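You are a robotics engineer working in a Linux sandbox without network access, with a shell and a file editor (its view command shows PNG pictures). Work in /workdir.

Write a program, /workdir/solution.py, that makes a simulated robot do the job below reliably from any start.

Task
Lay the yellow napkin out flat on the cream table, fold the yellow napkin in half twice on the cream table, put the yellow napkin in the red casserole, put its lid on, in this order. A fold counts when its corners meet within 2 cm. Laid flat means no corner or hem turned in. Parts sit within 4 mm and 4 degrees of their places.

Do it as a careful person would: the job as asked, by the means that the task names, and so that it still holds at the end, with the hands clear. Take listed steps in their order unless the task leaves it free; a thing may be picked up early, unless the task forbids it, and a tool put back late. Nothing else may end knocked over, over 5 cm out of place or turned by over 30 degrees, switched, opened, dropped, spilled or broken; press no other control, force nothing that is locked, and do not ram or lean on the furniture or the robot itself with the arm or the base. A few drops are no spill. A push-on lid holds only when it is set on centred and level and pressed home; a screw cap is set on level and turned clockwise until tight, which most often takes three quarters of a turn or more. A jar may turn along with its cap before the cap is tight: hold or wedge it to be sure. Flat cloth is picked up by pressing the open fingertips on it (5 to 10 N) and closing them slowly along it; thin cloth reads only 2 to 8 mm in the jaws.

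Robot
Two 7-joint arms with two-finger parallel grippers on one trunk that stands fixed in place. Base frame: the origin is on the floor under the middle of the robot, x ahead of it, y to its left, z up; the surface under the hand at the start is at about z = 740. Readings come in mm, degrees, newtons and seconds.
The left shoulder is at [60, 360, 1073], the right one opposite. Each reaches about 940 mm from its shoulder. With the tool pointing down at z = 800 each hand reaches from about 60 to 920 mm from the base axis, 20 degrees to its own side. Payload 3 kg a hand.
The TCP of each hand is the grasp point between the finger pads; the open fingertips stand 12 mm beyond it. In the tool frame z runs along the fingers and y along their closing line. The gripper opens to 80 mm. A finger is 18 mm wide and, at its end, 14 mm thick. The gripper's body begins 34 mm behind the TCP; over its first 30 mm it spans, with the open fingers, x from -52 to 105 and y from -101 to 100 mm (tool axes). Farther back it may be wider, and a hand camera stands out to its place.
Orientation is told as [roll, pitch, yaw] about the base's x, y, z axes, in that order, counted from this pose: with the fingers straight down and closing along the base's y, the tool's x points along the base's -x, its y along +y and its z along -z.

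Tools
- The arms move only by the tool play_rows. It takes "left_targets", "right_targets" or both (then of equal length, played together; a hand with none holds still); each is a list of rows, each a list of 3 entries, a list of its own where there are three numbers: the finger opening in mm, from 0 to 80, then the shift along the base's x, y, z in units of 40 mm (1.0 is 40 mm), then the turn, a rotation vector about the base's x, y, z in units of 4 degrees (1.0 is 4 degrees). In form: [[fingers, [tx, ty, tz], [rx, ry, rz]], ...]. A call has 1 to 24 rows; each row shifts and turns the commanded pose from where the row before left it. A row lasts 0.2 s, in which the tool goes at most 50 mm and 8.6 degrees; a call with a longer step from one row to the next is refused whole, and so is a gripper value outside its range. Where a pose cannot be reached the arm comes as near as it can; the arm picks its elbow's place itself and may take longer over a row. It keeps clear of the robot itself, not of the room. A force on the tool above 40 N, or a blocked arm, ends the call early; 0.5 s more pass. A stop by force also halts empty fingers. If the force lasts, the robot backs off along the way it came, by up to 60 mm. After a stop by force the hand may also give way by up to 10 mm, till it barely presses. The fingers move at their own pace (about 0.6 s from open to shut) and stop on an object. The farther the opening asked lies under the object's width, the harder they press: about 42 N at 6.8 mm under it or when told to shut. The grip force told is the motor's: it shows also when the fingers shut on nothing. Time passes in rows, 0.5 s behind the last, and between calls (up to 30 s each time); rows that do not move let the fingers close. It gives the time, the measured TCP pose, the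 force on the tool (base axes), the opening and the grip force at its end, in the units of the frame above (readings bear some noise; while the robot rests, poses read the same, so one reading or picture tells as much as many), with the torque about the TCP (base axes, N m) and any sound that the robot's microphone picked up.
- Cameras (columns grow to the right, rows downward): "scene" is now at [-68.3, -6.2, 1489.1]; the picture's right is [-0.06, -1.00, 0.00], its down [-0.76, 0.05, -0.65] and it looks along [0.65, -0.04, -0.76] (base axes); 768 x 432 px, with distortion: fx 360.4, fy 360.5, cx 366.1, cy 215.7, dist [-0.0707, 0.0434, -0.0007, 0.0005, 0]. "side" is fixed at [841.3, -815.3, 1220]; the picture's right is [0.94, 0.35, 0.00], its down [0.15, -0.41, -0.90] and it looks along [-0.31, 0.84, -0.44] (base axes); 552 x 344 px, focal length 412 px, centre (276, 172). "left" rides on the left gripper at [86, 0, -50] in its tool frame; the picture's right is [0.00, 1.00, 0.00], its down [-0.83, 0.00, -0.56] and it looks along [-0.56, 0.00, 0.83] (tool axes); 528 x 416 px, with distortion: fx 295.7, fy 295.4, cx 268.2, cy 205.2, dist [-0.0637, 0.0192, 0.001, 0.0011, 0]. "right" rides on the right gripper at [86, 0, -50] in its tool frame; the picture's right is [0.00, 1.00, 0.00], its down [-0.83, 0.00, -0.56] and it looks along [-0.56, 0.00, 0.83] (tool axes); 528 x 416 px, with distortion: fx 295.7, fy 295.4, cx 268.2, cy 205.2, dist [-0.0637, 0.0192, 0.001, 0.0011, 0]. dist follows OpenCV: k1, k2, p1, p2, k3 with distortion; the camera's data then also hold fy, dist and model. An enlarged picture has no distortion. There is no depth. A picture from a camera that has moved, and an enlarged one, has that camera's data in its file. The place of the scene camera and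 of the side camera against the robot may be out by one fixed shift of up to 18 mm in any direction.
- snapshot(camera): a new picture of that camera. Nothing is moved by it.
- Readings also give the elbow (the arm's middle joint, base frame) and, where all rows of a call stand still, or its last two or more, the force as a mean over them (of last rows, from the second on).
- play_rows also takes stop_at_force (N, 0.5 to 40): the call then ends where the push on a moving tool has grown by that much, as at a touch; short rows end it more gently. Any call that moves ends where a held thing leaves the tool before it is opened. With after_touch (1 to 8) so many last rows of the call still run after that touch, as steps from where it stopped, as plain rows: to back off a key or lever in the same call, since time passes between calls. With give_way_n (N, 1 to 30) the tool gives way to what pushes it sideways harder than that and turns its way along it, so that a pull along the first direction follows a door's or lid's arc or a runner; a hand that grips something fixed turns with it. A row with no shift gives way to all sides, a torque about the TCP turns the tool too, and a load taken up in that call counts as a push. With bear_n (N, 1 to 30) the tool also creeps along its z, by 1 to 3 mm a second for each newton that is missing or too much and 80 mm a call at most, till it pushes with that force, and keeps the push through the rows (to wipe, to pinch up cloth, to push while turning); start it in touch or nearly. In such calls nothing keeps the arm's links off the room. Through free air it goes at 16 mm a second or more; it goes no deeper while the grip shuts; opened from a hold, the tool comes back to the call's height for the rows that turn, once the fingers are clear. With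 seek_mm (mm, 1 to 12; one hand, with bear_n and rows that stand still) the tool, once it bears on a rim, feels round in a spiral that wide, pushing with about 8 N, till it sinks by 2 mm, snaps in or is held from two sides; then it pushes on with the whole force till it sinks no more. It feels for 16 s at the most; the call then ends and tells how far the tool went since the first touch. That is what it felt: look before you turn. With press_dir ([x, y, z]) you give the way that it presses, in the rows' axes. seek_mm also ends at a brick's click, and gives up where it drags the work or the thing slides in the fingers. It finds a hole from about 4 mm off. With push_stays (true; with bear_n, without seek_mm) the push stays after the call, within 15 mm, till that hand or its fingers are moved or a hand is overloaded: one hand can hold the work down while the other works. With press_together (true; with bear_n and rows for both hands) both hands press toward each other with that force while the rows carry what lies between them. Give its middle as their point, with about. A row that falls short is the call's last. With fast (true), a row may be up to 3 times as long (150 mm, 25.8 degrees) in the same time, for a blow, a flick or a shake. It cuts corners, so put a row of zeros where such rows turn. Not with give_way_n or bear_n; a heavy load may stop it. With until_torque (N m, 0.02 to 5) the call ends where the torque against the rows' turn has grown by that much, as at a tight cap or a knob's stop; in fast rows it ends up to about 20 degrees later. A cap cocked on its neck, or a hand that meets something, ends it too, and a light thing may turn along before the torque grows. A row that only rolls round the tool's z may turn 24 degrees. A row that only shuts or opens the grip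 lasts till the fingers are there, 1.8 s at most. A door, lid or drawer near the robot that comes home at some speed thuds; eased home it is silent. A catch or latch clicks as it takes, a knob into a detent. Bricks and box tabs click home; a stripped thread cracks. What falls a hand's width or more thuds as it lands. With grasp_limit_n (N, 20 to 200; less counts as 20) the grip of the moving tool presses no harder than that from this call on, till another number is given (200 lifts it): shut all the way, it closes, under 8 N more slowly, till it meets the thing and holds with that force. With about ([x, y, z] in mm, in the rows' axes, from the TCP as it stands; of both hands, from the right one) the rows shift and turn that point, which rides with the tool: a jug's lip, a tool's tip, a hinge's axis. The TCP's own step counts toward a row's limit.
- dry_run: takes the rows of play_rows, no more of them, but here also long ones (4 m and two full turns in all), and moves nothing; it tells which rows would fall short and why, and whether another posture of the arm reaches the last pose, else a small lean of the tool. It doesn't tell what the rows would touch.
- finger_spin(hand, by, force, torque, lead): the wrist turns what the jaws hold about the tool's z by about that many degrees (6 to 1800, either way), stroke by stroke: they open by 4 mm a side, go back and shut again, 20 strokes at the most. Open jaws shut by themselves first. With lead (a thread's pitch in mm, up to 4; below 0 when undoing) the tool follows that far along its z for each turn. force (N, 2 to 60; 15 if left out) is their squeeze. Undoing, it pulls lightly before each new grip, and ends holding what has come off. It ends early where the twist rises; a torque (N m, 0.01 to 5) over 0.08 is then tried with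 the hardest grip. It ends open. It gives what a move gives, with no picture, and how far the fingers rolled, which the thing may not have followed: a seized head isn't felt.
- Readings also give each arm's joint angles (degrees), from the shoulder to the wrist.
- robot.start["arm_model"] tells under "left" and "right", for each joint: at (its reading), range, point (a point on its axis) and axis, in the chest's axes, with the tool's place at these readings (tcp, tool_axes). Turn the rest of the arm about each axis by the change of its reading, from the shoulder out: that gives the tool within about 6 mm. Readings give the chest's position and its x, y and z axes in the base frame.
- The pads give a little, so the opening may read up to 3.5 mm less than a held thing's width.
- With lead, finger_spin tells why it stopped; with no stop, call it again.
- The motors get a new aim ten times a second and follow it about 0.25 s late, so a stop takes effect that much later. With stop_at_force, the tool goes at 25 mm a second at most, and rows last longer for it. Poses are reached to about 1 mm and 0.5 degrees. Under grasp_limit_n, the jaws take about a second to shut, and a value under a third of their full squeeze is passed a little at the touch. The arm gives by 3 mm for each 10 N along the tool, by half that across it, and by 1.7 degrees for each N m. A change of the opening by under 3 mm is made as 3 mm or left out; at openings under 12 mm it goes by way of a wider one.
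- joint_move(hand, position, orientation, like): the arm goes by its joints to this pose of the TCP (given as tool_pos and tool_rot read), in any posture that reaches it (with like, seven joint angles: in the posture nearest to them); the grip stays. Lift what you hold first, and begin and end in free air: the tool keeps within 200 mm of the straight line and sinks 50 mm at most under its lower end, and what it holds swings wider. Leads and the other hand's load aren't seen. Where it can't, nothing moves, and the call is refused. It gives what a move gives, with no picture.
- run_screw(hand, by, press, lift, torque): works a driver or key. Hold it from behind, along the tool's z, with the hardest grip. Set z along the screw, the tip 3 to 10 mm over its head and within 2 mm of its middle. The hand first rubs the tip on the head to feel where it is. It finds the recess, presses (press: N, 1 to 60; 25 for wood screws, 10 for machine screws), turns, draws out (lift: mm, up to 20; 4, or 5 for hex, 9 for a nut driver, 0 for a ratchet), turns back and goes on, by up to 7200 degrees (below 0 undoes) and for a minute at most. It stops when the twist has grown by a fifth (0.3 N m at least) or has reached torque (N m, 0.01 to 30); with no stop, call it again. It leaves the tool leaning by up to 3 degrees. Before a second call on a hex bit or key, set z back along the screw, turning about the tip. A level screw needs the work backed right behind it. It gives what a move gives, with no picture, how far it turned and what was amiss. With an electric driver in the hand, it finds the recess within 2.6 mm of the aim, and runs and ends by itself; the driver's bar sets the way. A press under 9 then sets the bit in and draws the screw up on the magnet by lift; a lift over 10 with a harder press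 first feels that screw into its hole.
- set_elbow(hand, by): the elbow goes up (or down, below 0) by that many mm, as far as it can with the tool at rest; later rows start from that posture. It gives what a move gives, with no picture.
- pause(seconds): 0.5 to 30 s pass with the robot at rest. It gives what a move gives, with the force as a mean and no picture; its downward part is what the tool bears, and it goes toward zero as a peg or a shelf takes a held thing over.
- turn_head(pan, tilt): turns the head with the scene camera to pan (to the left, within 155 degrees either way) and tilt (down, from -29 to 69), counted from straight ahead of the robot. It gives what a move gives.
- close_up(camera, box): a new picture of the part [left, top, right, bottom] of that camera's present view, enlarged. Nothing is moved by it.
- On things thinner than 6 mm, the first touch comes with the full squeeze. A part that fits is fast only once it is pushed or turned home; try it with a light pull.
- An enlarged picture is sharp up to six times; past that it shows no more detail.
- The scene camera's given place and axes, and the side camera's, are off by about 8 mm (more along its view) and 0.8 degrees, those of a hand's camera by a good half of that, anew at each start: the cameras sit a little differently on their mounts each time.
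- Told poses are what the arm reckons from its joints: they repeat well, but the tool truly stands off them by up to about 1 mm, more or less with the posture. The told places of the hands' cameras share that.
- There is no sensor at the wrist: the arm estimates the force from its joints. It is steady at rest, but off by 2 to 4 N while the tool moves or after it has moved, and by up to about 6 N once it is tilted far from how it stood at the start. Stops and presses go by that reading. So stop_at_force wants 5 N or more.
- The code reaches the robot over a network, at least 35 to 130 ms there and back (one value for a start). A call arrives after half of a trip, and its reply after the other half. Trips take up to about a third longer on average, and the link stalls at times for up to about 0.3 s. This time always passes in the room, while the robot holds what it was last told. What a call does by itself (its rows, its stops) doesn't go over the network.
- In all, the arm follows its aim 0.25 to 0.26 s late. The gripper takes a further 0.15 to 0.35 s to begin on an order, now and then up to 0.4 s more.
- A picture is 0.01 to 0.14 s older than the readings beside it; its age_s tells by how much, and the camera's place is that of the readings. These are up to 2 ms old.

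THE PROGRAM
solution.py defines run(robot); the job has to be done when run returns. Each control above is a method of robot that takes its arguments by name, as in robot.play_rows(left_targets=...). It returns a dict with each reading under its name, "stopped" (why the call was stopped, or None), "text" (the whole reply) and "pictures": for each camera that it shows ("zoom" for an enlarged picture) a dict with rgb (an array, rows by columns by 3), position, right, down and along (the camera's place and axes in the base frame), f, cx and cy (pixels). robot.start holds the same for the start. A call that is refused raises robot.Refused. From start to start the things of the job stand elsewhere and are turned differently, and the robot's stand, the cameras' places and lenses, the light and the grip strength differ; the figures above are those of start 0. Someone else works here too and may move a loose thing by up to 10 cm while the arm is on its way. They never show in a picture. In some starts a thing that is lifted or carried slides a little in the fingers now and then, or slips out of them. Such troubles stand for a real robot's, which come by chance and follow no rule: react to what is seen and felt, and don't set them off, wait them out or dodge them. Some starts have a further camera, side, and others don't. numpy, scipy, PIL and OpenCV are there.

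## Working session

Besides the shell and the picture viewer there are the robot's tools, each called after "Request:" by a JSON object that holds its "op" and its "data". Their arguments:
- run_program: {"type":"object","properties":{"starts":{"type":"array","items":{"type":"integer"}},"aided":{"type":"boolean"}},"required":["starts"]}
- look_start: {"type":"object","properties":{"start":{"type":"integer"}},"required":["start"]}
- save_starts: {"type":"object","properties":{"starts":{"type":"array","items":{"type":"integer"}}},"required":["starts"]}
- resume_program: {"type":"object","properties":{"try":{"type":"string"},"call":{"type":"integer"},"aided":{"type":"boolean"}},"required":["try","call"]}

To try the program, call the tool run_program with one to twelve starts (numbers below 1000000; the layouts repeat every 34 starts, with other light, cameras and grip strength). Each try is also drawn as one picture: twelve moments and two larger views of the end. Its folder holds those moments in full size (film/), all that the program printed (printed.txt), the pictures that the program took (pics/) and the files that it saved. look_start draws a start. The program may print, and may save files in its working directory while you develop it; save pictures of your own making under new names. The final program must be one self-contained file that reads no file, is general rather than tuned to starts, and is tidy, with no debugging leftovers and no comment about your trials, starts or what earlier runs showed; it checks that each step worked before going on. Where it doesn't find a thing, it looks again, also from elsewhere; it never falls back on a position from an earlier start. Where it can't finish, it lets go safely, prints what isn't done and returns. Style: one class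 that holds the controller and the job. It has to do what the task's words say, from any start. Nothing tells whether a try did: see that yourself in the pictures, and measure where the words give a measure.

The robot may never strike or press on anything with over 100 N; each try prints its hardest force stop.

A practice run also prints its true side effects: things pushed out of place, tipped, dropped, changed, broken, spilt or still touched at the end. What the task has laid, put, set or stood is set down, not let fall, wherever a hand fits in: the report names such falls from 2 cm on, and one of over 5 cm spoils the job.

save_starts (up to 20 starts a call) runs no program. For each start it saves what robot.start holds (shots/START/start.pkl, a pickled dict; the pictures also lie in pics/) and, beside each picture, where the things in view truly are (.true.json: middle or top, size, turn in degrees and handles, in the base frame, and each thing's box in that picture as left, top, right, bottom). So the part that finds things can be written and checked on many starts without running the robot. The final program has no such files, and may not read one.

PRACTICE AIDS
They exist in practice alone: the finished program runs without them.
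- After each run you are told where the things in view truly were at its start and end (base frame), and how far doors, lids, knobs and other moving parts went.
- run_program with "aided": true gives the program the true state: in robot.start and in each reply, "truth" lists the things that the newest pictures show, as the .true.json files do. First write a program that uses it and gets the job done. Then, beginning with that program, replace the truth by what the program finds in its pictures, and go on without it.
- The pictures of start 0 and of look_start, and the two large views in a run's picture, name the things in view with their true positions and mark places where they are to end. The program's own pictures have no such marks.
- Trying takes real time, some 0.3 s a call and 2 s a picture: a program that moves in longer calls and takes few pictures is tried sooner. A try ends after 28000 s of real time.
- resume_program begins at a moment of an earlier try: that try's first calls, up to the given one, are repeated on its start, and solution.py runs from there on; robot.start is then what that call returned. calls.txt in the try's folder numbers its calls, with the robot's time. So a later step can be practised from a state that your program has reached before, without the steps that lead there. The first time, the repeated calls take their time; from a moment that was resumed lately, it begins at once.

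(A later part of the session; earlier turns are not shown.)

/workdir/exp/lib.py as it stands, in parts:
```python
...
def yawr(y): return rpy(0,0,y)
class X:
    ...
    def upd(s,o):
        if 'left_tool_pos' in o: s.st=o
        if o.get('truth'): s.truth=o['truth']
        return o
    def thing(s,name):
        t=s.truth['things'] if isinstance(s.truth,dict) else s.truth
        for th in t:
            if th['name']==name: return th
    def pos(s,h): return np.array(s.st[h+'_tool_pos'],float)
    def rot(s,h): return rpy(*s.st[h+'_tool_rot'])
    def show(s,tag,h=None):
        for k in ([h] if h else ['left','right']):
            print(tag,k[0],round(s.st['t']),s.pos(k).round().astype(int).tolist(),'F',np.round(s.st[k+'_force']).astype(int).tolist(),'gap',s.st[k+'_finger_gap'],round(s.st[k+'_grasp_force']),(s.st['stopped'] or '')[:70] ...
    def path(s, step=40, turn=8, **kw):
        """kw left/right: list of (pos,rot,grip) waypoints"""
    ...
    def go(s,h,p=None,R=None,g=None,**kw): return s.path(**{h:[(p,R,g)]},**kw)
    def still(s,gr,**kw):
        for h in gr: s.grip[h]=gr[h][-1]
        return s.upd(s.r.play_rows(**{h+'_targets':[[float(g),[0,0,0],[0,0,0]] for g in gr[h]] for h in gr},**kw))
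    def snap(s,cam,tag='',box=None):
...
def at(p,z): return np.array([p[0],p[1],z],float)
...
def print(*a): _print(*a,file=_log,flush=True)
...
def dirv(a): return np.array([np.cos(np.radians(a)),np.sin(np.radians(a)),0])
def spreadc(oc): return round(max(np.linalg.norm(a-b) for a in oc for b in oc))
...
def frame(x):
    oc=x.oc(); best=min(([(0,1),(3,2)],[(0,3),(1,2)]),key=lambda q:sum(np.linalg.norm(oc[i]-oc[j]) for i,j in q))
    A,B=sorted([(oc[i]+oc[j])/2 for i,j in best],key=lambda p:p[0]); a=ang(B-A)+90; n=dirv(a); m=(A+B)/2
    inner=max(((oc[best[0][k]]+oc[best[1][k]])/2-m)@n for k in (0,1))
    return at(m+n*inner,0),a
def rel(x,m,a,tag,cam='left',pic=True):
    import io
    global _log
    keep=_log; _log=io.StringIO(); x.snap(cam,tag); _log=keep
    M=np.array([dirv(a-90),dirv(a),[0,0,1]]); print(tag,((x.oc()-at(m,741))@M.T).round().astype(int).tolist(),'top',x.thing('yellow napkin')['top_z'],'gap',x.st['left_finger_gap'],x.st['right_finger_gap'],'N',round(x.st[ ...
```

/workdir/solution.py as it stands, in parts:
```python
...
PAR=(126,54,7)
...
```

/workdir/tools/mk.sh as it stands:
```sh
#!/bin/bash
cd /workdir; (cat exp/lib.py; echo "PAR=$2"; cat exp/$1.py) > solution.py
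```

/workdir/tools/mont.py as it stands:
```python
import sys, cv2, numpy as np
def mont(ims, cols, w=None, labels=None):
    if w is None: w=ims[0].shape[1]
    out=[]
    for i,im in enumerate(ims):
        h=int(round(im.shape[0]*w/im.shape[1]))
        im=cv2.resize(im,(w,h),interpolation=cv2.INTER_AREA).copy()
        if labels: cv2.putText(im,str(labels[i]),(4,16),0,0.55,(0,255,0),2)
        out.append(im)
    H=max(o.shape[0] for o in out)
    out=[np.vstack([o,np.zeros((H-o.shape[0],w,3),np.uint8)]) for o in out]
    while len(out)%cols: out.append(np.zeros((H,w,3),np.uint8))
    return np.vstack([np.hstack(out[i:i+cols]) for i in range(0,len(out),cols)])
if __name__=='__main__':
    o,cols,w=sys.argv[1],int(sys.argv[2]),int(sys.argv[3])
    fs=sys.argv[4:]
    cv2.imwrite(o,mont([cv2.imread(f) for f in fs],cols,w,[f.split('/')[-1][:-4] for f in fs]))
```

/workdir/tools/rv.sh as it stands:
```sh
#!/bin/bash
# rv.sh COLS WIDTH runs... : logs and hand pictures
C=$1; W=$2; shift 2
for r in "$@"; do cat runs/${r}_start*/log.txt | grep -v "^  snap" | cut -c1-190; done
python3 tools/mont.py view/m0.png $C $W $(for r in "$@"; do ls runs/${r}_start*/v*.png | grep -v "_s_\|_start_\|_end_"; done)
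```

Request:
{"op": "resume_program", "data": {"try": "runs/019_start9", "call": 42, "aided": true}}

```text
start 9: the program ran to its end; ended at 131 s after 23 calls; force stops 0; side effects: chapati cloth is still touched; picture: runs/033_start9/film.png
truly, at the start (base frame, mm): yellow napkin middle [649.0, -285.0, 746.0], its own corners [[574.0, -272.0, 741.0], [458.0, -346.0, 743.0], [669.0, -223.0, 750.0], [851.0, -261.0, 750.0]], 53% lying open; cream table top [647.0, 345.0, 740.0], turned -90.0 degrees; hot box top [415.0, -20.0, 748.0], turned -90.0 degrees; red casserole lid middle [769.0, 87.0, 763.0], turned 63.0 degrees; red casserole middle [415.0, -20.0, 775.0], turned -90.0 degrees
truly, at the end (base frame, mm): yellow napkin middle [504.0, 206.0, 994.0], its own corners [[486.0, 224.0, 893.0], [483.0, 181.0, 926.0], [521.0, 182.0, 904.0], [520.0, 236.0, 892.0]], 14% lying open; cream table top [647.0, 345.0, 740.0], turned -90.0 degrees; hot box top [415.0, -20.0, 748.0], turned -90.0 degrees; red casserole lid middle [769.0, 87.0, 763.0], turned 63.0 degrees; red casserole middle [415.0, -20.0, 775.0], turned -90.0 degrees
```

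```bash
cd /workdir; tools/mk.sh e22 "(126,54,7)"
```

```text
(no output)
```

Request:
{"op": "resume_program", "data": {"try": "runs/019_start4", "call": 42, "aided": true}}

```text
start 4: the program ran to its end; ended at 128 s after 23 calls; force stops 0; side effects: chapati cloth is still touched; picture: runs/034_start4/film.png
truly, at the start (base frame, mm): yellow napkin middle [685.0, -290.0, 745.0], its own corners [[603.0, -281.0, 741.0], [506.0, -381.0, 743.0], [699.0, -228.0, 743.0], [880.0, -236.0, 755.0]], 53% lying open; cream table top [647.0, 345.0, 740.0], turned -90.0 degrees; hot box top [415.0, -20.0, 748.0], turned -90.0 degrees; red casserole lid middle [742.0, 46.0, 763.0], turned -30.0 degrees; red casserole middle [415.0, -20.0, 775.0], turned -90.0 degrees
truly, at the end (base frame, mm): yellow napkin middle [502.0, 219.0, 984.0], its own corners [[480.0, 241.0, 867.0], [503.0, 155.0, 924.0], [522.0, 229.0, 927.0], [529.0, 272.0, 875.0]], 16% lying open; cream table top [647.0, 345.0, 740.0], turned -90.0 degrees; hot box top [415.0, -20.0, 748.0], turned -90.0 degrees; red casserole lid middle [742.0, 46.0, 763.0], turned -30.0 degrees; red casserole middle [415.0, -20.0, 775.0], turned -90.0 degrees
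```

```bash
cd /workdir; tools/rv.sh 6 320 033 034
```

```text
(126, 80, 7)
start [[-143, 1, 0], [-146, -6, 1], [142, -4, 0], [147, -1, 0]] top 760.0 gap 80.0 80.0 N 0 0 z 1061.5 980.5
shut [[-135, 25, 0], [-133, 22, 1], [141, 9, 0], [146, 15, 0]] top 784.0 gap 80.0 2.3 N 0 36 z 1001.7 753.5
z830 [[-97, 37, 0], [-94, 35, 2], [107, 25, 0], [114, 33, 0]] top 831.0 gap 80.0 2.3 N 0 36 z 1001.5 826.5
z890 [[-10, 83, 0], [-4, 80, 2], [55, 70, 0], [57, 78, 0]] top 893.0 gap 80.0 2.3 N 0 36 z 1001.5 889.8
hang [[-2, -19, 184], [0, -32, 190], [19, -48, 167], [11, -15, 156]] top 1085.0 gap 80.0 2.1 N 0 36 z 978.5 1080.8
hang0 [[-14, -4, 151], [-21, -44, 184], [21, -46, 162], [27, 7, 151]] top 1083.0 gap 80.0 2.1 N 0 36 z 978.4 1079.2
(126, 54, 7)
start [[-149, 5, 0], [-140, -15, 2], [144, -5, 1], [145, -5, 0]] top 763.0 gap 79.9 79.9 N 0 0 z 1060.2 980.9
shut [[-144, 14, 0], [-127, 4, 1], [124, 11, 1], [137, 3, 0]] top 776.0 gap 79.9 2.0 N 0 23 z 999.5 754.3
z830 [[-121, 37, 0], [-102, 27, 1], [93, 33, 1], [108, 23, 0]] top 828.0 gap 79.9 2.0 N 0 23 z 999.3 825.7
z890 [[-79, 83, 0], [-32, 53, 0], [41, 102, 4], [59, 58, 0]] top 893.0 gap 79.9 2.0 N 0 23 z 999.4 890.6
hang [[-27, 30, 131], [-7, -77, 185], [31, 5, 189], [39, 24, 133]] top 1082.0 gap 79.9 2.0 N 0 23 z 980.4 1079.2
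hang0 [[-25, 21, 129], [6, -74, 185], [25, 3, 189], [32, 46, 138]] top 1083.0 gap 79.9 2.0 N 0 22 z 980.4 1081.3
```

View /workdir/view/m0.png

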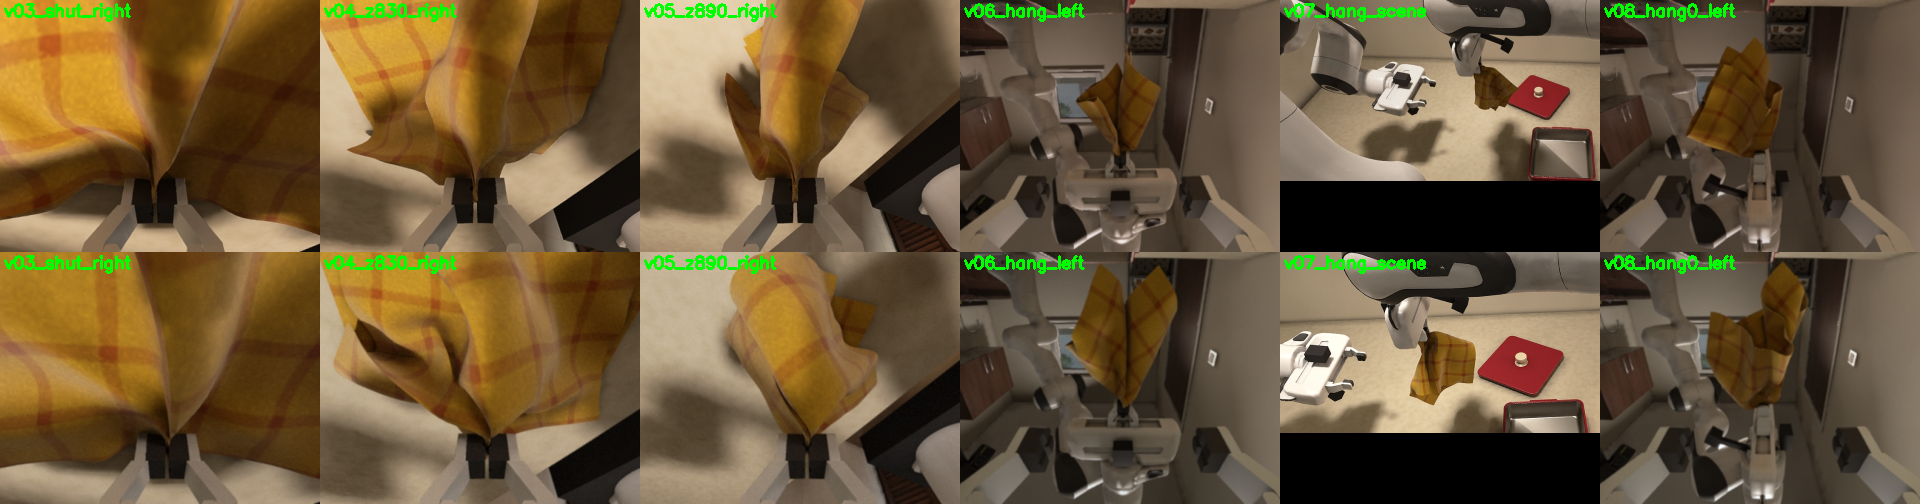

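```bash
cd /workdir; cat > exp/e23.py <<'EOF'
def scoop(az,tilt,side):
    # fingers point along azimuth az and down; closing axis in that vertical plane
    return Rot.from_rotvec(np.radians(tilt)*dirv(az-90))*yawr(az+side*90)
def dry(x,h,way):
    p0,R0=x.pos(h),x.rot(h); rows=[]
    for p,R in way:
        rows.append([40,((np.array(p)-p0)/40).tolist(),(np.degrees((R*R0.inv()).as_rotvec())/4).tolist()]); p0,R0=np.array(p),R
    try: return x.r.dry_run(**{h+'_targets':rows})['text']
    except Exception as e: return 'REF '+str(e)
def run(robot):
    x=X(robot); x.go('left',[560,560,1050],yawr(0))
    first=True
    for h,ys in (('right',(150,250,350,450)),('left',(560,640,720,800))):
      if h=='left': x.go('right',[546,-300,1050])
      for xe in (245,295):
        for az in ((0,30,50) if h=='right' else (0,-30)):
          for side in (1,-1):
            out=[]
            for tilt in (30,45):
              for y in ys:
                R=scoop(az,tilt,side); Y=yawr(az+side*90)
                t=dry(x,h,[([450,y*.5+x.pos(h)[1]*.5,950],yawr((az+side*90)/2)),([420,y,900],Y),([xe+30,y,830],R),([xe,y,750],R)])
                if first: print(t); first=False
                bad=[l for l in t.split('\n') if 'row' in l]
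                out.append('ok' if 'short' not in t or 'no row' in t.lower() else t[:400])
            print(h,xe,az,side,[o if o=='ok' else '--' for o in out],[o for o in out if o!='ok'][:1] if xe==245 and az==0 else '')
EOF
tools/mk.sh e23 "0"
```

```text
(no output)
```

Request:
{"op": "run_program", "data": {"starts": [0], "aided": true}}

```text
start 0: the program ran to its end; ended at 10 s after 162 calls; force stops 0; side effects: none; picture: runs/035_start0/film.png
truly, at the start (base frame, mm): yellow napkin middle [601.0, -295.0, 746.0], its own corners [[530.0, -298.0, 741.0], [427.0, -397.0, 742.0], [607.0, -229.0, 748.0], [794.0, -228.0, 749.0]], 53% lying open; cream table top [647.0, 345.0, 740.0], turned -90.0 degrees; hot box top [415.0, -20.0, 748.0], turned -90.0 degrees; red casserole lid middle [736.0, 67.0, 763.0], turned 24.0 degrees; red casserole middle [415.0, -20.0, 775.0], turned -90.0 degrees
truly, at the end (base frame, mm): yellow napkin middle [601.0, -295.0, 746.0], its own corners [[530.0, -298.0, 741.0], [427.0, -397.0, 742.0], [607.0, -229.0, 748.0], [794.0, -228.0, 749.0]], 53% lying open; cream table top [647.0, 345.0, 740.0], turned -90.0 degrees; hot box top [415.0, -20.0, 748.0], turned -90.0 degrees; red casserole lid middle [736.0, 67.0, 763.0], turned 24.0 degrees; red casserole middle [415.0, -20.0, 775.0], turned -90.0 degrees
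```

```bash
cd /workdir; cat runs/035_start0/log.txt | cut -c1-600
```

```text
right hand would fall short: row 4 (row 4: the arm would meet the robot's body; short by 12.0 mm and 0.0 degrees; no clear posture reaches the last pose from here; it does with the tool turned by [-9.0, 11.0, -5.0] degrees about the base axes)
right 245 0 1 ['--', '--', '--', '--', '--', '--', '--', '--'] ["right hand would fall short: row 4 (row 4: the arm would meet the robot's body; short by 12.0 mm and 0.0 degrees; no clear posture reaches the last pose from here; it does with the tool turned by [-9.0, 11.0, -5.0] degrees about the base axes)"]
right 245 0 -1 ['--', '--', '--', '--', '--', '--', '--', '--'] ["right hand would fall short: row 3, 4 (row 3: the arm would meet the robot's body; short by 60.0 mm and 12.0 degrees; no clear posture reaches the last pose from here; it does with the tool turned by [0.0, 15.0, 0.0] degrees about the base axes)"]
right 245 30 1 ['--', '--', '--', '--', '--', '--', '--', '--'] 
right 245 30 -1 ['--', '--', '--', '--', '--', '--', '--', '--'] 
right 245 50 1 ['ok', 'ok', 'ok', '--', '--', '--', '--', '--'] 
right 245 50 -1 ['--', '--', '--', '--', '--', '--', '--', '--'] 
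right 295 0 1 ['ok', 'ok', '--', '--', '--', '--', '--', '--'] 
right 295 0 -1 ['--', '--', '--', '--', '--', '--', '--', '--'] 
right 295 30 1 ['ok', 'ok', 'ok', '--', 'ok', 'ok', 'ok', '--'] 
right 295 30 -1 ['ok', 'ok', '--', '--', 'ok', 'ok', '--', '--'] 
right 295 50 1 ['ok', 'ok', 'ok', '--', 'ok', 'ok', 'ok', '--'] 
right 295 50 -1 ['ok', 'ok', 'ok', '--', 'ok', 'ok', 'ok', '--'] 
left 245 0 1 ['ok', 'ok', 'ok', 'ok', 'ok', 'ok', 'ok', 'ok'] []
left 245 0 -1 ['--', 'ok', 'ok', 'ok', '--', 'ok', 'ok', 'ok'] ['left hand would fall short: row 3, 4 (row 3: joint 4, 7 at its end (1 is at the shoulder); short by 15.0 mm and 3.0 degrees; another posture of the arm reaches the last pose)']
left 245 -30 1 ['ok', 'ok', 'ok', 'ok', 'ok', 'ok', 'ok', 'ok'] 
left 245 -30 -1 ['--', 'ok', 'ok', 'ok', 'ok', 'ok', 'ok', 'ok'] 
left 295 0 1 ['ok', 'ok', 'ok', 'ok', 'ok', 'ok', 'ok', 'ok'] 
left 295 0 -1 ['--', 'ok', 'ok', 'ok', 'ok', 'ok', 'ok', 'ok'] 
left 295 -30 1 ['ok', 'ok', 'ok', 'ok', 'ok', 'ok', 'ok', 'ok'] 
left 295 -30 -1 ['ok', 'ok', 'ok', 'ok', 'ok', 'ok', 'ok', 'ok'] 
```

```bash
cd /workdir; cat >> exp/lib.py <<'EOF'
def scoop(az,tilt,side):
    return Rot.from_rotvec(np.radians(tilt)*dirv(az-90))*yawr(az+side*90)
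def slide(x,p,yaw,way,f=4,gap=80,step=20):
    h='left'; x.path(left=[(at(p,max(800,min(x.pos(h)[2],900))),yawr(yaw),gap),(at(p,770),None),(at(p,758),None)])
    x.still({h:[gap]*3},bear_n=f); z=x.pos(h)[2]
    for q,y in way:
        x.path(left=[(at(q,x.pos(h)[2]),yawr(y))],step=step,turn=4,bear_n=f); x.show('slid',h)
    x.go(h,at(x.pos(h),800))
def top(x,c,tag,z=1000,yaw=0):
    x.path(left=[(x.pos('left')+[0,0,40],None),(at(c,z)-dirv(yaw)*(z-740)*.3,yawr(yaw),80)]); return x.snap('left',tag)
EOF
cat > exp/e24.py <<'EOF'
def run(robot):
    x=X(robot); x.snap('left','s'); m,a=frame(x); n=dirv(a); C=np.array(x.thing('red casserole')['centre']); xe=C[0]-160
    v,tilt,t2=PAR; print(PAR); rel(x,m,a,'start','left'); Y=620
    x.go('right',[450,-200,1000])
    slide(x,m+n*60,a-180,[([480,Y+60,0],-90),([xe-30+145,Y+60,0],-90)])
    top(x,[xe+120,Y+60],'edge',yaw=-45); O=np.array([xe,Y,0]); rel(x,O,90,'e_')
    oc=x.oc(); near=np.argsort(oc[:,0])[:2]; far=np.argsort(oc[:,0])[2:]; B=oc[near].mean(0)
    R=scoop(0,tilt,-1); z=R.apply([0,0,-1]); g=np.array([xe-4,B[1]+v,744])-z*12
    x.path(left=[([xe+60,g[1],900],yawr(-90),70),(g-z*70+[0,0,30],R),(g-z*50,R),(g,R)],step=25); rel(x,O,90,'in')
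    x.still({'left':[50,35,20,0,0,0]}); rel(x,O,90,'shut')
    off=x.oc()[near].mean(0)-x.pos('left'); print('off',off)
    F=x.oc()[far].mean(0); xf=(F[0]+B[0])/2; L=xf-g[0]-15
    way=[]
    for k in range(1,9):
        t=np.pi*k/8; way.append(([xf-5-(L+10)*np.cos(t),g[1]+(F[1]-B[1])*k/8,max(772,750+L*.85*np.sin(t))],scoop(0,tilt-(tilt+t2)*k/8,-1)))
    x.path(left=way[:4],step=20); rel(x,O,90,'mid'); x.snap('scene','mid',box=[0,180,240,380])
    x.path(left=way[4:],step=20); rel(x,O,90,'down'); x.snap('scene','down',box=[0,150,240,350])
    x.path(left=[(None,None,16),(None,None,16),(x.pos('left')+[40,0,5],None),(x.pos('left')+[45,0,60],None)],step=12)
    top(x,[xf+70,Y+60],'fold2',950,yaw=-45); rel(x,O,90,'end'); print('spread',spreadc(x.oc()))
EOF
sed -i 's/_end_/_end_\\|_e__/' tools/rv.sh; tools/mk.sh e24 "(55,50,30)"
```

```text
(no output)
```

Request:
{"op": "resume_program", "data": {"try": "runs/019_start9", "call": 42, "aided": true}}

```text
start 9: the program ran to its end; ended at 132 s after 25 calls; force stops 0; side effects: none; picture: runs/036_start9/film.png
truly, at the start (base frame, mm): yellow napkin middle [649.0, -285.0, 746.0], its own corners [[574.0, -272.0, 741.0], [458.0, -346.0, 743.0], [669.0, -223.0, 750.0], [851.0, -261.0, 750.0]], 53% lying open; cream table top [647.0, 345.0, 740.0], turned -90.0 degrees; hot box top [415.0, -20.0, 748.0], turned -90.0 degrees; red casserole lid middle [769.0, 87.0, 763.0], turned 63.0 degrees; red casserole middle [415.0, -20.0, 775.0], turned -90.0 degrees
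truly, at the end (base frame, mm): yellow napkin middle [450.0, 681.0, 746.0], its own corners [[516.0, 624.0, 747.0], [524.0, 614.0, 748.0], [517.0, 614.0, 742.0], [514.0, 617.0, 741.0]], 25% lying open; cream table top [647.0, 345.0, 740.0], turned -90.0 degrees; hot box top [415.0, -20.0, 748.0], turned -90.0 degrees; red casserole lid middle [769.0, 87.0, 763.0], turned 63.0 degrees; red casserole middle [415.0, -20.0, 775.0], turned -90.0 degrees
```

```bash
cd /workdir; tools/rv.sh 4 440 036
```

```text
(55, 50, 30)
start [[-143, 1, 0], [-146, -6, 1], [142, -4, 0], [147, -1, 0]] top 760.0 gap 80.0 80.0 N 0 0 z 1061.5 980.5
slid l 105 [481, 680, 753] F [-2, -2, 4] gap 80.0 0 
slid l 107 [370, 680, 753] F [1, 0, 2] gap 80.0 0 
e_ [[-21, 3, -15], [-25, -4, -15], [256, -6, 0], [260, -3, 0]] top 760.0 gap 80.0 80.0 N 0 0 z 1000.4 1000.0
in [[-21, 3, -15], [-25, -4, -15], [256, -6, 0], [260, -3, 0]] top 760.0 gap 69.9 80.0 N 0 0 z 751.9 1000.1
shut [[4, 15, 0], [-17, 11, -19], [255, -6, 0], [258, -3, 0]] top 764.0 gap 13.2 80.0 N 33 0 z 752.0 1000.0
off [  6.3 -40.5 -20.5]
mid [[100, 28, 76], [83, 14, 87], [254, -6, 0], [258, -3, 0]] top 859.0 gap 13.0 80.0 N 32 0 z 848.1 1000.0
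down [[206, 25, 16], [204, 7, 32], [262, -6, 0], [259, -3, 0]] top 785.0 gap 12.8 80.0 N 32 0 z 771.6 1000.1
end [[261, 4, 6], [269, -6, 7], [262, -6, 1], [259, -3, 0]] top 782.0 gap 80.0 80.0 N 0 0 z 949.9 1000.0
spread 13
```

View /workdir/view/m0.png

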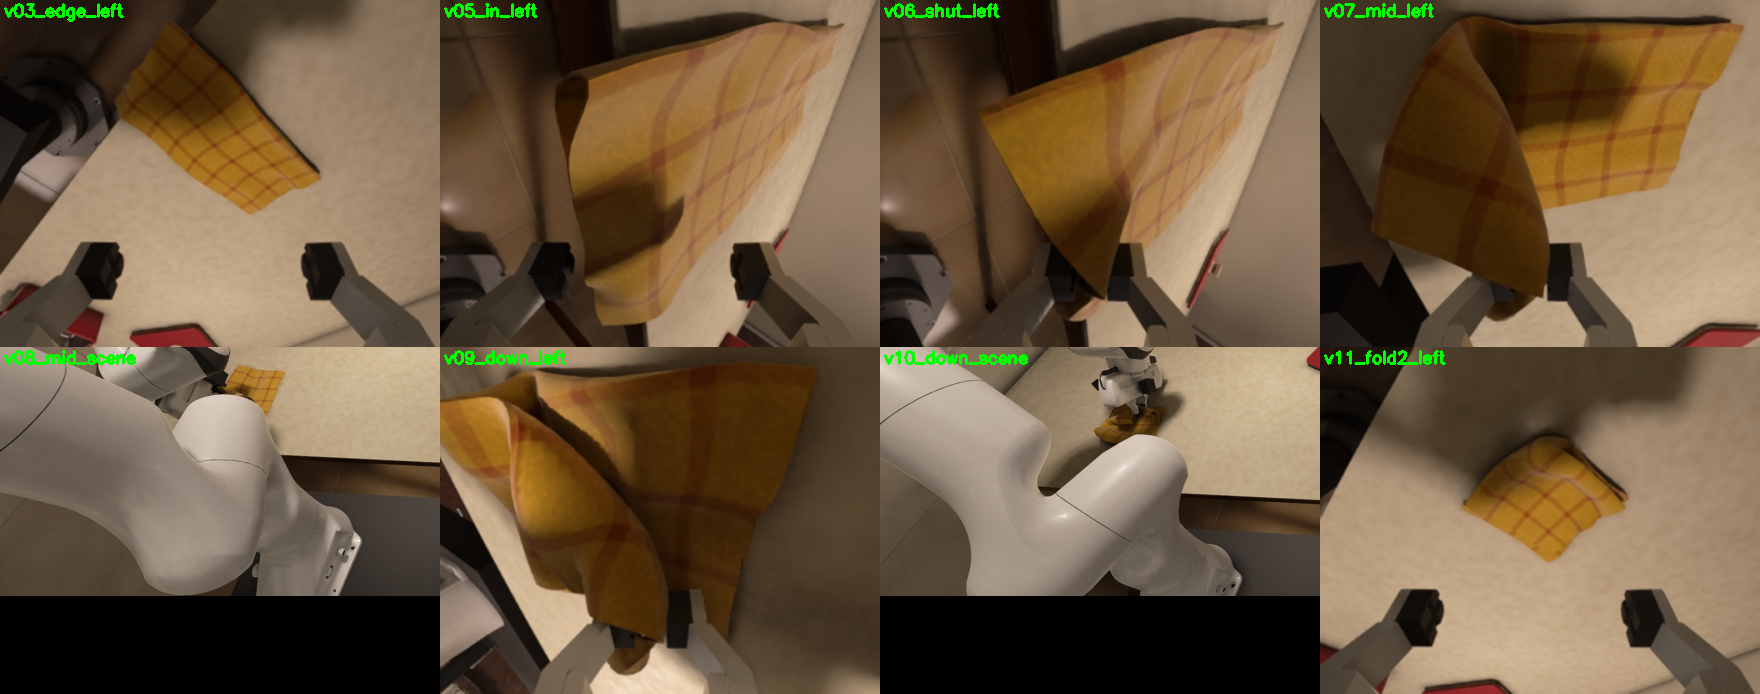

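```bash
cd /workdir; cat >> exp/lib.py <<'EOF'
def take(x,xe,y,tilt,side=-1,gap=56,tag=None):
    R=scoop(0,tilt,side); z=R.apply([0,0,-1]); u=np.array([-z[2],0,z[0]])
    tcp=lambda tip,g: np.array(tip)-z*12+u*g/2
    lo=[xe-5,y,712]; hi=[xe-5,y,742]
    x.path(left=[([xe+90,y,900],yawr(side*90),gap),(tcp([xe-40,y,790],gap),R),(tcp([xe-55,y,712],gap),R),(tcp(lo,gap),R)],step=30)
    if tag: tag('in')
    x.path(left=[(tcp(hi,gap),R)],step=8)
    if tag: tag('up')
    x.path(left=[(tcp(hi,g),R,g) for g in list(range(gap-8,12,-8))+[0,0,0]],step=30)
    if tag: tag('shut')
EOF
cat > exp/e25.py <<'EOF'
def run(robot):
    x=X(robot); x.snap('left','s'); m,a=frame(x); n=dirv(a); C=np.array(x.thing('red casserole')['centre']); xe=C[0]-160
    v,over_,tilt,t2,zr=PAR; print(PAR); rel(x,m,a,'start','left'); Y=620
    x.go('right',[450,-200,1000])
    slide(x,m+n*60,a-180,[([480,Y+60,0],-90),([xe-over_+145,Y+60,0],-90)])
    top(x,[xe+120,Y+60],'e_',yaw=-45); O=np.array([xe,Y,0])
    oc=x.oc(); near=np.argsort(oc[:,0])[:2]; far=np.argsort(oc[:,0])[2:]; B=oc[near].mean(0)
    take(x,xe,B[1]+v,tilt,tag=lambda t: rel(x,O,90,t)); g=x.pos('left')
    F=x.oc()[far].mean(0); x0=xe-5; x1=F[0]-(over_-5)-8; xf=(x0+x1)/2; L=(x1-x0)/2
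    way=[]
    for k in range(1,9):
        t=np.pi*k/8; R=scoop(0,tilt-(tilt+t2)*k/8,-1)
        way.append((np.array([xf-L*np.cos(t),g[1]+(F[1]-B[1])*k/8,742+(zr-742)*k/8+L*.8*np.sin(t)])-12*R.apply([0,0,-1]),R))
    x.path(left=way[:4],step=20); rel(x,O,90,'mid')
    x.path(left=way[4:],step=20); rel(x,O,90,'down')
    x.path(left=[(None,None,16),(None,None,16),(x.pos('left')+[40,0,5],None),(x.pos('left')+[45,0,60],None)],step=12)
    top(x,[xf+70,Y+60],'fold2',900,yaw=-45); rel(x,O,90,'end'); print('spread',spreadc(x.oc()))
EOF
tools/mk.sh e25 "(62,27,75,30,762)"
```

```text
(no output)
```

Request:
{"op": "resume_program", "data": {"try": "runs/019_start9", "call": 42, "aided": true}}

```text
start 9: the program ran to its end; ended at 132 s after 24 calls; force stops 2, the hardest at 60 N; side effects: none; picture: runs/037_start9/film.png
truly, at the start (base frame, mm): yellow napkin middle [649.0, -285.0, 746.0], its own corners [[574.0, -272.0, 741.0], [458.0, -346.0, 743.0], [669.0, -223.0, 750.0], [851.0, -261.0, 750.0]], 53% lying open; cream table top [647.0, 345.0, 740.0], turned -90.0 degrees; hot box top [415.0, -20.0, 748.0], turned -90.0 degrees; red casserole lid middle [769.0, 87.0, 763.0], turned 63.0 degrees; red casserole middle [415.0, -20.0, 775.0], turned -90.0 degrees
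truly, at the end (base frame, mm): yellow napkin middle [445.0, 683.0, 746.0], its own corners [[502.0, 618.0, 744.0], [515.0, 617.0, 742.0], [515.0, 615.0, 741.0], [518.0, 619.0, 741.0]], 26% lying open; cream table top [647.0, 345.0, 740.0], turned -90.0 degrees; hot box top [415.0, -20.0, 748.0], turned -90.0 degrees; red casserole lid middle [769.0, 87.0, 763.0], turned 63.0 degrees; red casserole middle [415.0, -20.0, 775.0], turned -90.0 degrees
```

Request:
{"op": "resume_program", "data": {"try": "runs/019_start4", "call": 42, "aided": true}}

```text
start 4: the program ran to its end; ended at 133 s after 24 calls; force stops 0; side effects: none; picture: runs/038_start4/film.png
truly, at the start (base frame, mm): yellow napkin middle [685.0, -290.0, 745.0], its own corners [[603.0, -281.0, 741.0], [506.0, -381.0, 743.0], [699.0, -228.0, 743.0], [880.0, -236.0, 755.0]], 53% lying open; cream table top [647.0, 345.0, 740.0], turned -90.0 degrees; hot box top [415.0, -20.0, 748.0], turned -90.0 degrees; red casserole lid middle [742.0, 46.0, 763.0], turned -30.0 degrees; red casserole middle [415.0, -20.0, 775.0], turned -90.0 degrees
truly, at the end (base frame, mm): yellow napkin middle [453.0, 682.0, 744.0], its own corners [[518.0, 616.0, 744.0], [520.0, 609.0, 743.0], [519.0, 614.0, 742.0], [519.0, 615.0, 741.0]], 27% lying open; cream table top [647.0, 345.0, 740.0], turned -90.0 degrees; hot box top [415.0, -20.0, 748.0], turned -90.0 degrees; red casserole lid middle [742.0, 46.0, 763.0], turned -30.0 degrees; red casserole middle [415.0, -20.0, 775.0], turned -90.0 degrees
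```

```bash
cd /workdir; tools/rv.sh 6 320 037 038
```

```text
(62, 27, 75, 30, 762)
start [[-143, 1, 0], [-146, -6, 1], [142, -4, 0], [147, -1, 0]] top 760.0 gap 80.0 80.0 N 0 0 z 1061.5 980.5
slid l 105 [479, 679, 753] F [-1, -2, 4] gap 80.0 0 
slid l 107 [374, 681, 753] F [2, -1, 4] gap 80.0 0 
in [[-19, 2, -12], [-23, -5, -11], [260, -4, 0], [263, -1, 0]] top 759.0 gap 56.1 80.0 N 0 0 z 740.5 999.9
STOP stopped in row 4 (left hand): the force on the tool passed its limit at 60 N (the readings are from after the stop); the commanded pose is now the measured one
up [[-19, 2, -12], [-23, -5, -11], [260, -4, 0], [263, -1, 0]] top 759.0 gap 60.9 80.0 N 4 0 z 742.1 999.8
STOP stopped in row 2 (left hand): the force on the tool passed its limit at 54 N (the readings are from after the stop); the commanded pose is now the measured one
shut [[-19, 2, -12], [-23, -5, -11], [260, -4, 0], [263, -1, 0]] top 759.0 gap 52.5 80.0 N 5 0 z 738.6 999.9
mid [[94, 6, 123], [96, -6, 116], [260, -4, 0], [263, -1, 0]] top 868.0 gap 2.1 80.0 N 36 0 z 862.6 1000.1
down [[246, 1, 33], [257, -5, 15], [260, -4, 0], [263, -1, 0]] top 781.0 gap 2.1 80.0 N 36 0 z 772.6 1000.0
end [[247, -2, 3], [260, -3, 1], [260, -5, 0], [263, -1, 0]] top 778.0 gap 80.0 80.0 N 0 0 z 900.7 999.9
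spread 16
(62, 27, 75, 30, 762)
start [[-149, 5, 0], [-140, -15, 2], [144, -5, 1], [145, -5, 0]] top 763.0 gap 79.9 79.9 N 0 0 z 1060.2 980.9
slid l 105 [480, 681, 754] F [3, 0, 5] gap 79.9 0 
slid l 107 [374, 681, 754] F [3, 0, 5] gap 79.9 0 
in [[-24, 5, -12], [-20, -13, -2], [264, -5, 1], [264, -5, 0]] top 763.0 gap 56.0 79.9 N 0 0 z 742.0 1000.1
up [[-29, 6, 0], [-20, -12, 0], [264, -5, 1], [264, -5, 0]] top 762.0 gap 56.0 79.9 N 0 0 z 772.2 1000.0
shut [[-28, 6, -3], [-20, -13, -1], [264, -5, 1], [264, -5, 0]] top 762.0 gap 2.5 79.9 N 23 0 z 746.2 1000.0
mid [[81, 18, 114], [93, -9, 108], [264, -5, 1], [264, -5, 0]] top 867.0 gap 2.3 79.9 N 23 0 z 857.0 1000.3
down [[252, 4, 40], [262, -7, 15], [264, -5, 1], [264, -5, 0]] top 788.0 gap 2.3 79.9 N 23 0 z 773.0 1000.2
end [[263, -4, 3], [265, -11, 2], [264, -6, 1], [264, -5, 0]] top 763.0 gap 79.7 79.9 N 0 0 z 900.5 1000.0
spread 7
```

View /workdir/view/m0.png

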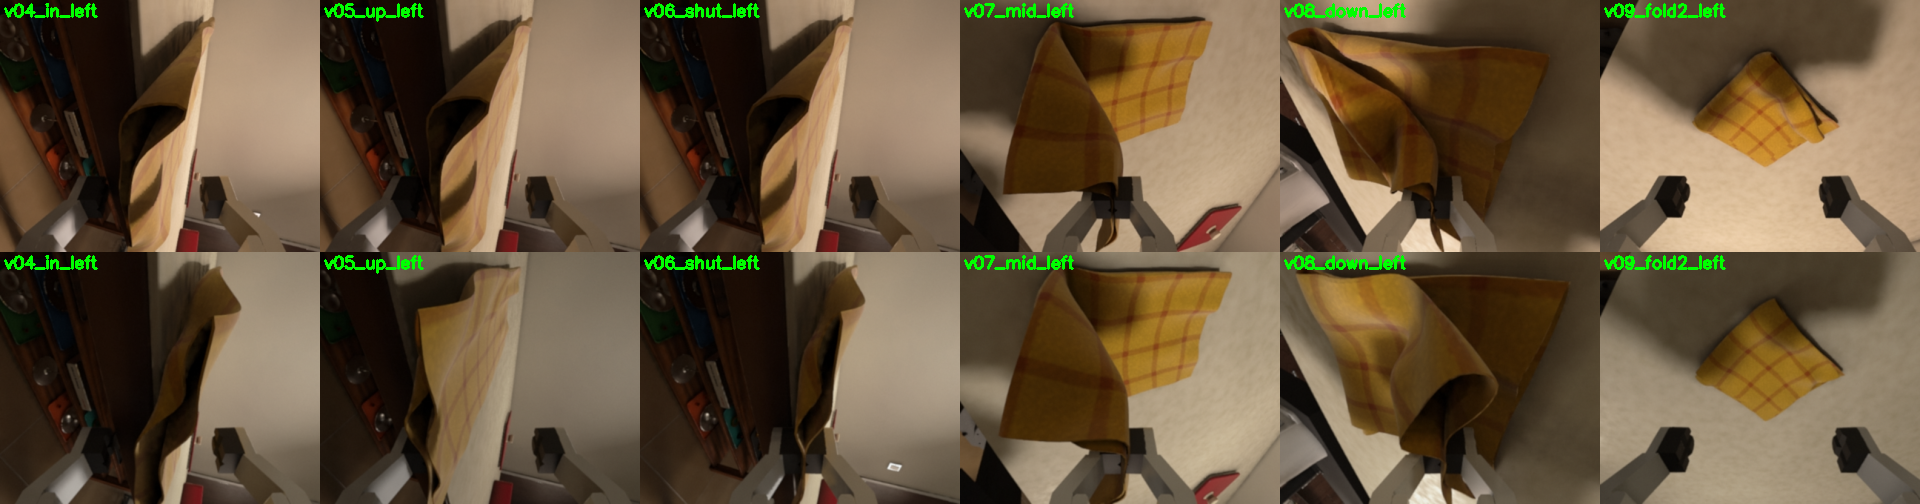

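```bash
cd /workdir; sed -i 's/lo=\[xe-5,y,712\]; hi=\[xe-5,y,742\]/lo=[xe-9,y,712]; hi=[xe-9,y,742]/' exp/lib.py; tail -3 runs/037_start9/calls.txt | cut -c1-200; tail -3 runs/038_start4/calls.txt | cut -c1-200; grep -n "stopped\|60 N" runs/037_start9/calls.txt | cut -c1-300; sed -n 50,54p runs/037_start9/calls.txt | cut -c1-300
cat >> exp/lib.py <<'EOF'
def stow2(x,C,v=55,over_=33,Y=680):
    xe=C[0]-160; oc=x.oc(); Q=oc.mean(0); c=Q+[-62,62,0]; O=np.array([xe,Y,0])
    slide(x,c,0,[([xe+150,Y,0],-45),([xe+110,Y,0],-90),([xe-over_+62,Y,0],-90)],gap=50)
    top(x,[xe+60,Y],'sq',900,yaw=-45); rel(x,O,90,'e_'); Q=x.oc().mean(0)
    take(x,xe,Q[1]+v,75,tag=lambda t: rel(x,O,90,t) if t=='shut' else 0); g=x.pos('left')
    x.path(left=[(g+[30,0,60],scoop(0,55,-1)),([xe+110,g[1],900],scoop(0,15,-1)),([470,500,980],yawr(-90)),([C[0]-70,C[1]-8,980],None)],step=25)
    x.upd(x.r.pause(seconds=1)); rel(x,C,90,'hang'); y=C[1]-66+v
    x.path(left=[([C[0]-72,y,885],None),([C[0]-66,y,868],None),([C[0]-35,y,842],None),([C[0]+5,y,802],None),([C[0]+28,y,785],None)],step=15); rel(x,C,90,'down')
    x.path(left=[(None,None,16),(None,None,16),([C[0]+62,y,785],None),([C[0]+62,y,850],None)],step=12)
    top(x,C,'in',960); rel(x,C,90,'end'); print('spread',spreadc(x.oc()))
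EOF
cat > exp/e26.py <<'EOF'
def run(robot):
    x=X(robot); x.snap('left','s'); C=np.array(x.thing('red casserole')['centre']); stow2(x,C)
EOF
tools/mk.sh e26 0
```

```text
64 131.8 s play_rows
65 131.9 s snapshot
66 132.2 s snapshot
64 132.6 s play_rows
65 132.8 s snapshot
66 132.9 s snapshot
50 107.8 s play_rows
51 109.8 s play_rows
52 109.9 s snapshot
53 117.2 s play_rows
54 117.3 s snapshot
```

Request:
{"op": "resume_program", "data": {"try": "runs/037_start9", "call": 66, "aided": true}}

```text
start 9: the program ran to its end; ended at 179 s after 24 calls; force stops 2, the hardest at 60 N; side effects: none; picture: runs/039_start9/film.png
truly, at the start (base frame, mm): yellow napkin middle [649.0, -285.0, 746.0], its own corners [[574.0, -272.0, 741.0], [458.0, -346.0, 743.0], [669.0, -223.0, 750.0], [851.0, -261.0, 750.0]], 53% lying open; cream table top [647.0, 345.0, 740.0], turned -90.0 degrees; hot box top [415.0, -20.0, 748.0], turned -90.0 degrees; red casserole lid middle [769.0, 87.0, 763.0], turned 63.0 degrees; red casserole middle [415.0, -20.0, 775.0], turned -90.0 degrees
truly, at the end (base frame, mm): yellow napkin middle [424.0, -16.0, 755.0], its own corners [[494.0, -77.0, 749.0], [479.0, -94.0, 749.0], [482.0, -92.0, 750.0], [475.0, -97.0, 751.0]], 27% lying open; cream table top [647.0, 345.0, 740.0], turned -90.0 degrees; hot box top [415.0, -20.0, 748.0], turned -90.0 degrees; red casserole lid middle [769.0, 87.0, 763.0], turned 63.0 degrees; red casserole middle [415.0, -20.0, 775.0], turned -90.0 degrees
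```

Request:
{"op": "resume_program", "data": {"try": "runs/038_start4", "call": 66, "aided": true}}

```text
start 4: the program ran to its end; ended at 179 s after 24 calls; force stops 0; side effects: none; picture: runs/040_start4/film.png
truly, at the start (base frame, mm): yellow napkin middle [685.0, -290.0, 745.0], its own corners [[603.0, -281.0, 741.0], [506.0, -381.0, 743.0], [699.0, -228.0, 743.0], [880.0, -236.0, 755.0]], 53% lying open; cream table top [647.0, 345.0, 740.0], turned -90.0 degrees; hot box top [415.0, -20.0, 748.0], turned -90.0 degrees; red casserole lid middle [742.0, 46.0, 763.0], turned -30.0 degrees; red casserole middle [415.0, -20.0, 775.0], turned -90.0 degrees
truly, at the end (base frame, mm): yellow napkin middle [412.0, -18.0, 755.0], its own corners [[480.0, -88.0, 754.0], [479.0, -91.0, 757.0], [472.0, -90.0, 759.0], [467.0, -89.0, 759.0]], 26% lying open; cream table top [647.0, 345.0, 740.0], turned -90.0 degrees; hot box top [415.0, -20.0, 748.0], turned -90.0 degrees; red casserole lid middle [742.0, 46.0, 763.0], turned -30.0 degrees; red casserole middle [415.0, -20.0, 775.0], turned -90.0 degrees
```

```bash
cd /workdir; tools/rv.sh 5 380 039 040
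```

```text
slid l 140 [406, 680, 756] F [1, 0, 4] gap 50.0 0 
slid l 142 [364, 680, 756] F [1, -2, 7] gap 50.0 0 
slid l 144 [284, 680, 756] F [0, 0, 3] gap 50.0 0 
e_ [[-36, -48, -12], [-29, -65, -9], [-28, -66, -14], [-26, -69, -12]] top 767.0 gap 80.0 80.0 N 0 0 z 900.6 999.9
shut [[-36, -46, 19], [-31, -65, 4], [-33, -66, 3], [-29, -67, -3]] top 767.0 gap 3.1 80.0 N 36 0 z 746.6 999.9
hang [[-63, -45, 259], [-71, -66, 249], [-73, -66, 252], [-77, -68, 247]] top 1000.0 gap 3.1 80.0 N 36 0 z 978.9 999.9
down [[35, -50, 64], [31, -70, 54], [26, -70, 57], [25, -73, 52]] top 815.0 gap 3.1 80.0 N 36 0 z 784.4 999.8
end [[79, -57, 8], [64, -74, 8], [67, -72, 9], [60, -77, 10]] top 775.0 gap 79.6 80.0 N 0 0 z 959.7 999.9
spread 28
slid l 140 [405, 680, 754] F [3, -2, 5] gap 49.7 0 
slid l 143 [365, 680, 755] F [3, -1, 4] gap 49.3 0 
slid l 145 [284, 680, 754] F [3, 0, 3] gap 49.5 0 
e_ [[-30, -60, -2], [-32, -63, -11], [-29, -62, -9], [-28, -62, -10]] top 762.0 gap 79.7 79.9 N 0 0 z 900.8 999.8
shut [[-30, -61, 8], [-35, -62, 0], [-31, -61, -2], [-30, -61, -3]] top 761.0 gap 3.8 79.9 N 23 0 z 747.0 999.8
hang [[-58, -61, 245], [-66, -66, 250], [-84, -64, 245], [-84, -63, 246]] top 995.0 gap 3.2 79.9 N 23 0 z 978.4 999.8
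down [[56, -47, 49], [32, -69, 56], [22, -68, 52], [22, -67, 53]] top 802.0 gap 3.2 79.9 N 23 0 z 785.6 999.9
end [[65, -68, 13], [64, -71, 16], [57, -70, 18], [52, -69, 18]] top 770.0 gap 79.6 79.9 N 0 0 z 960.4 999.8
spread 14
```

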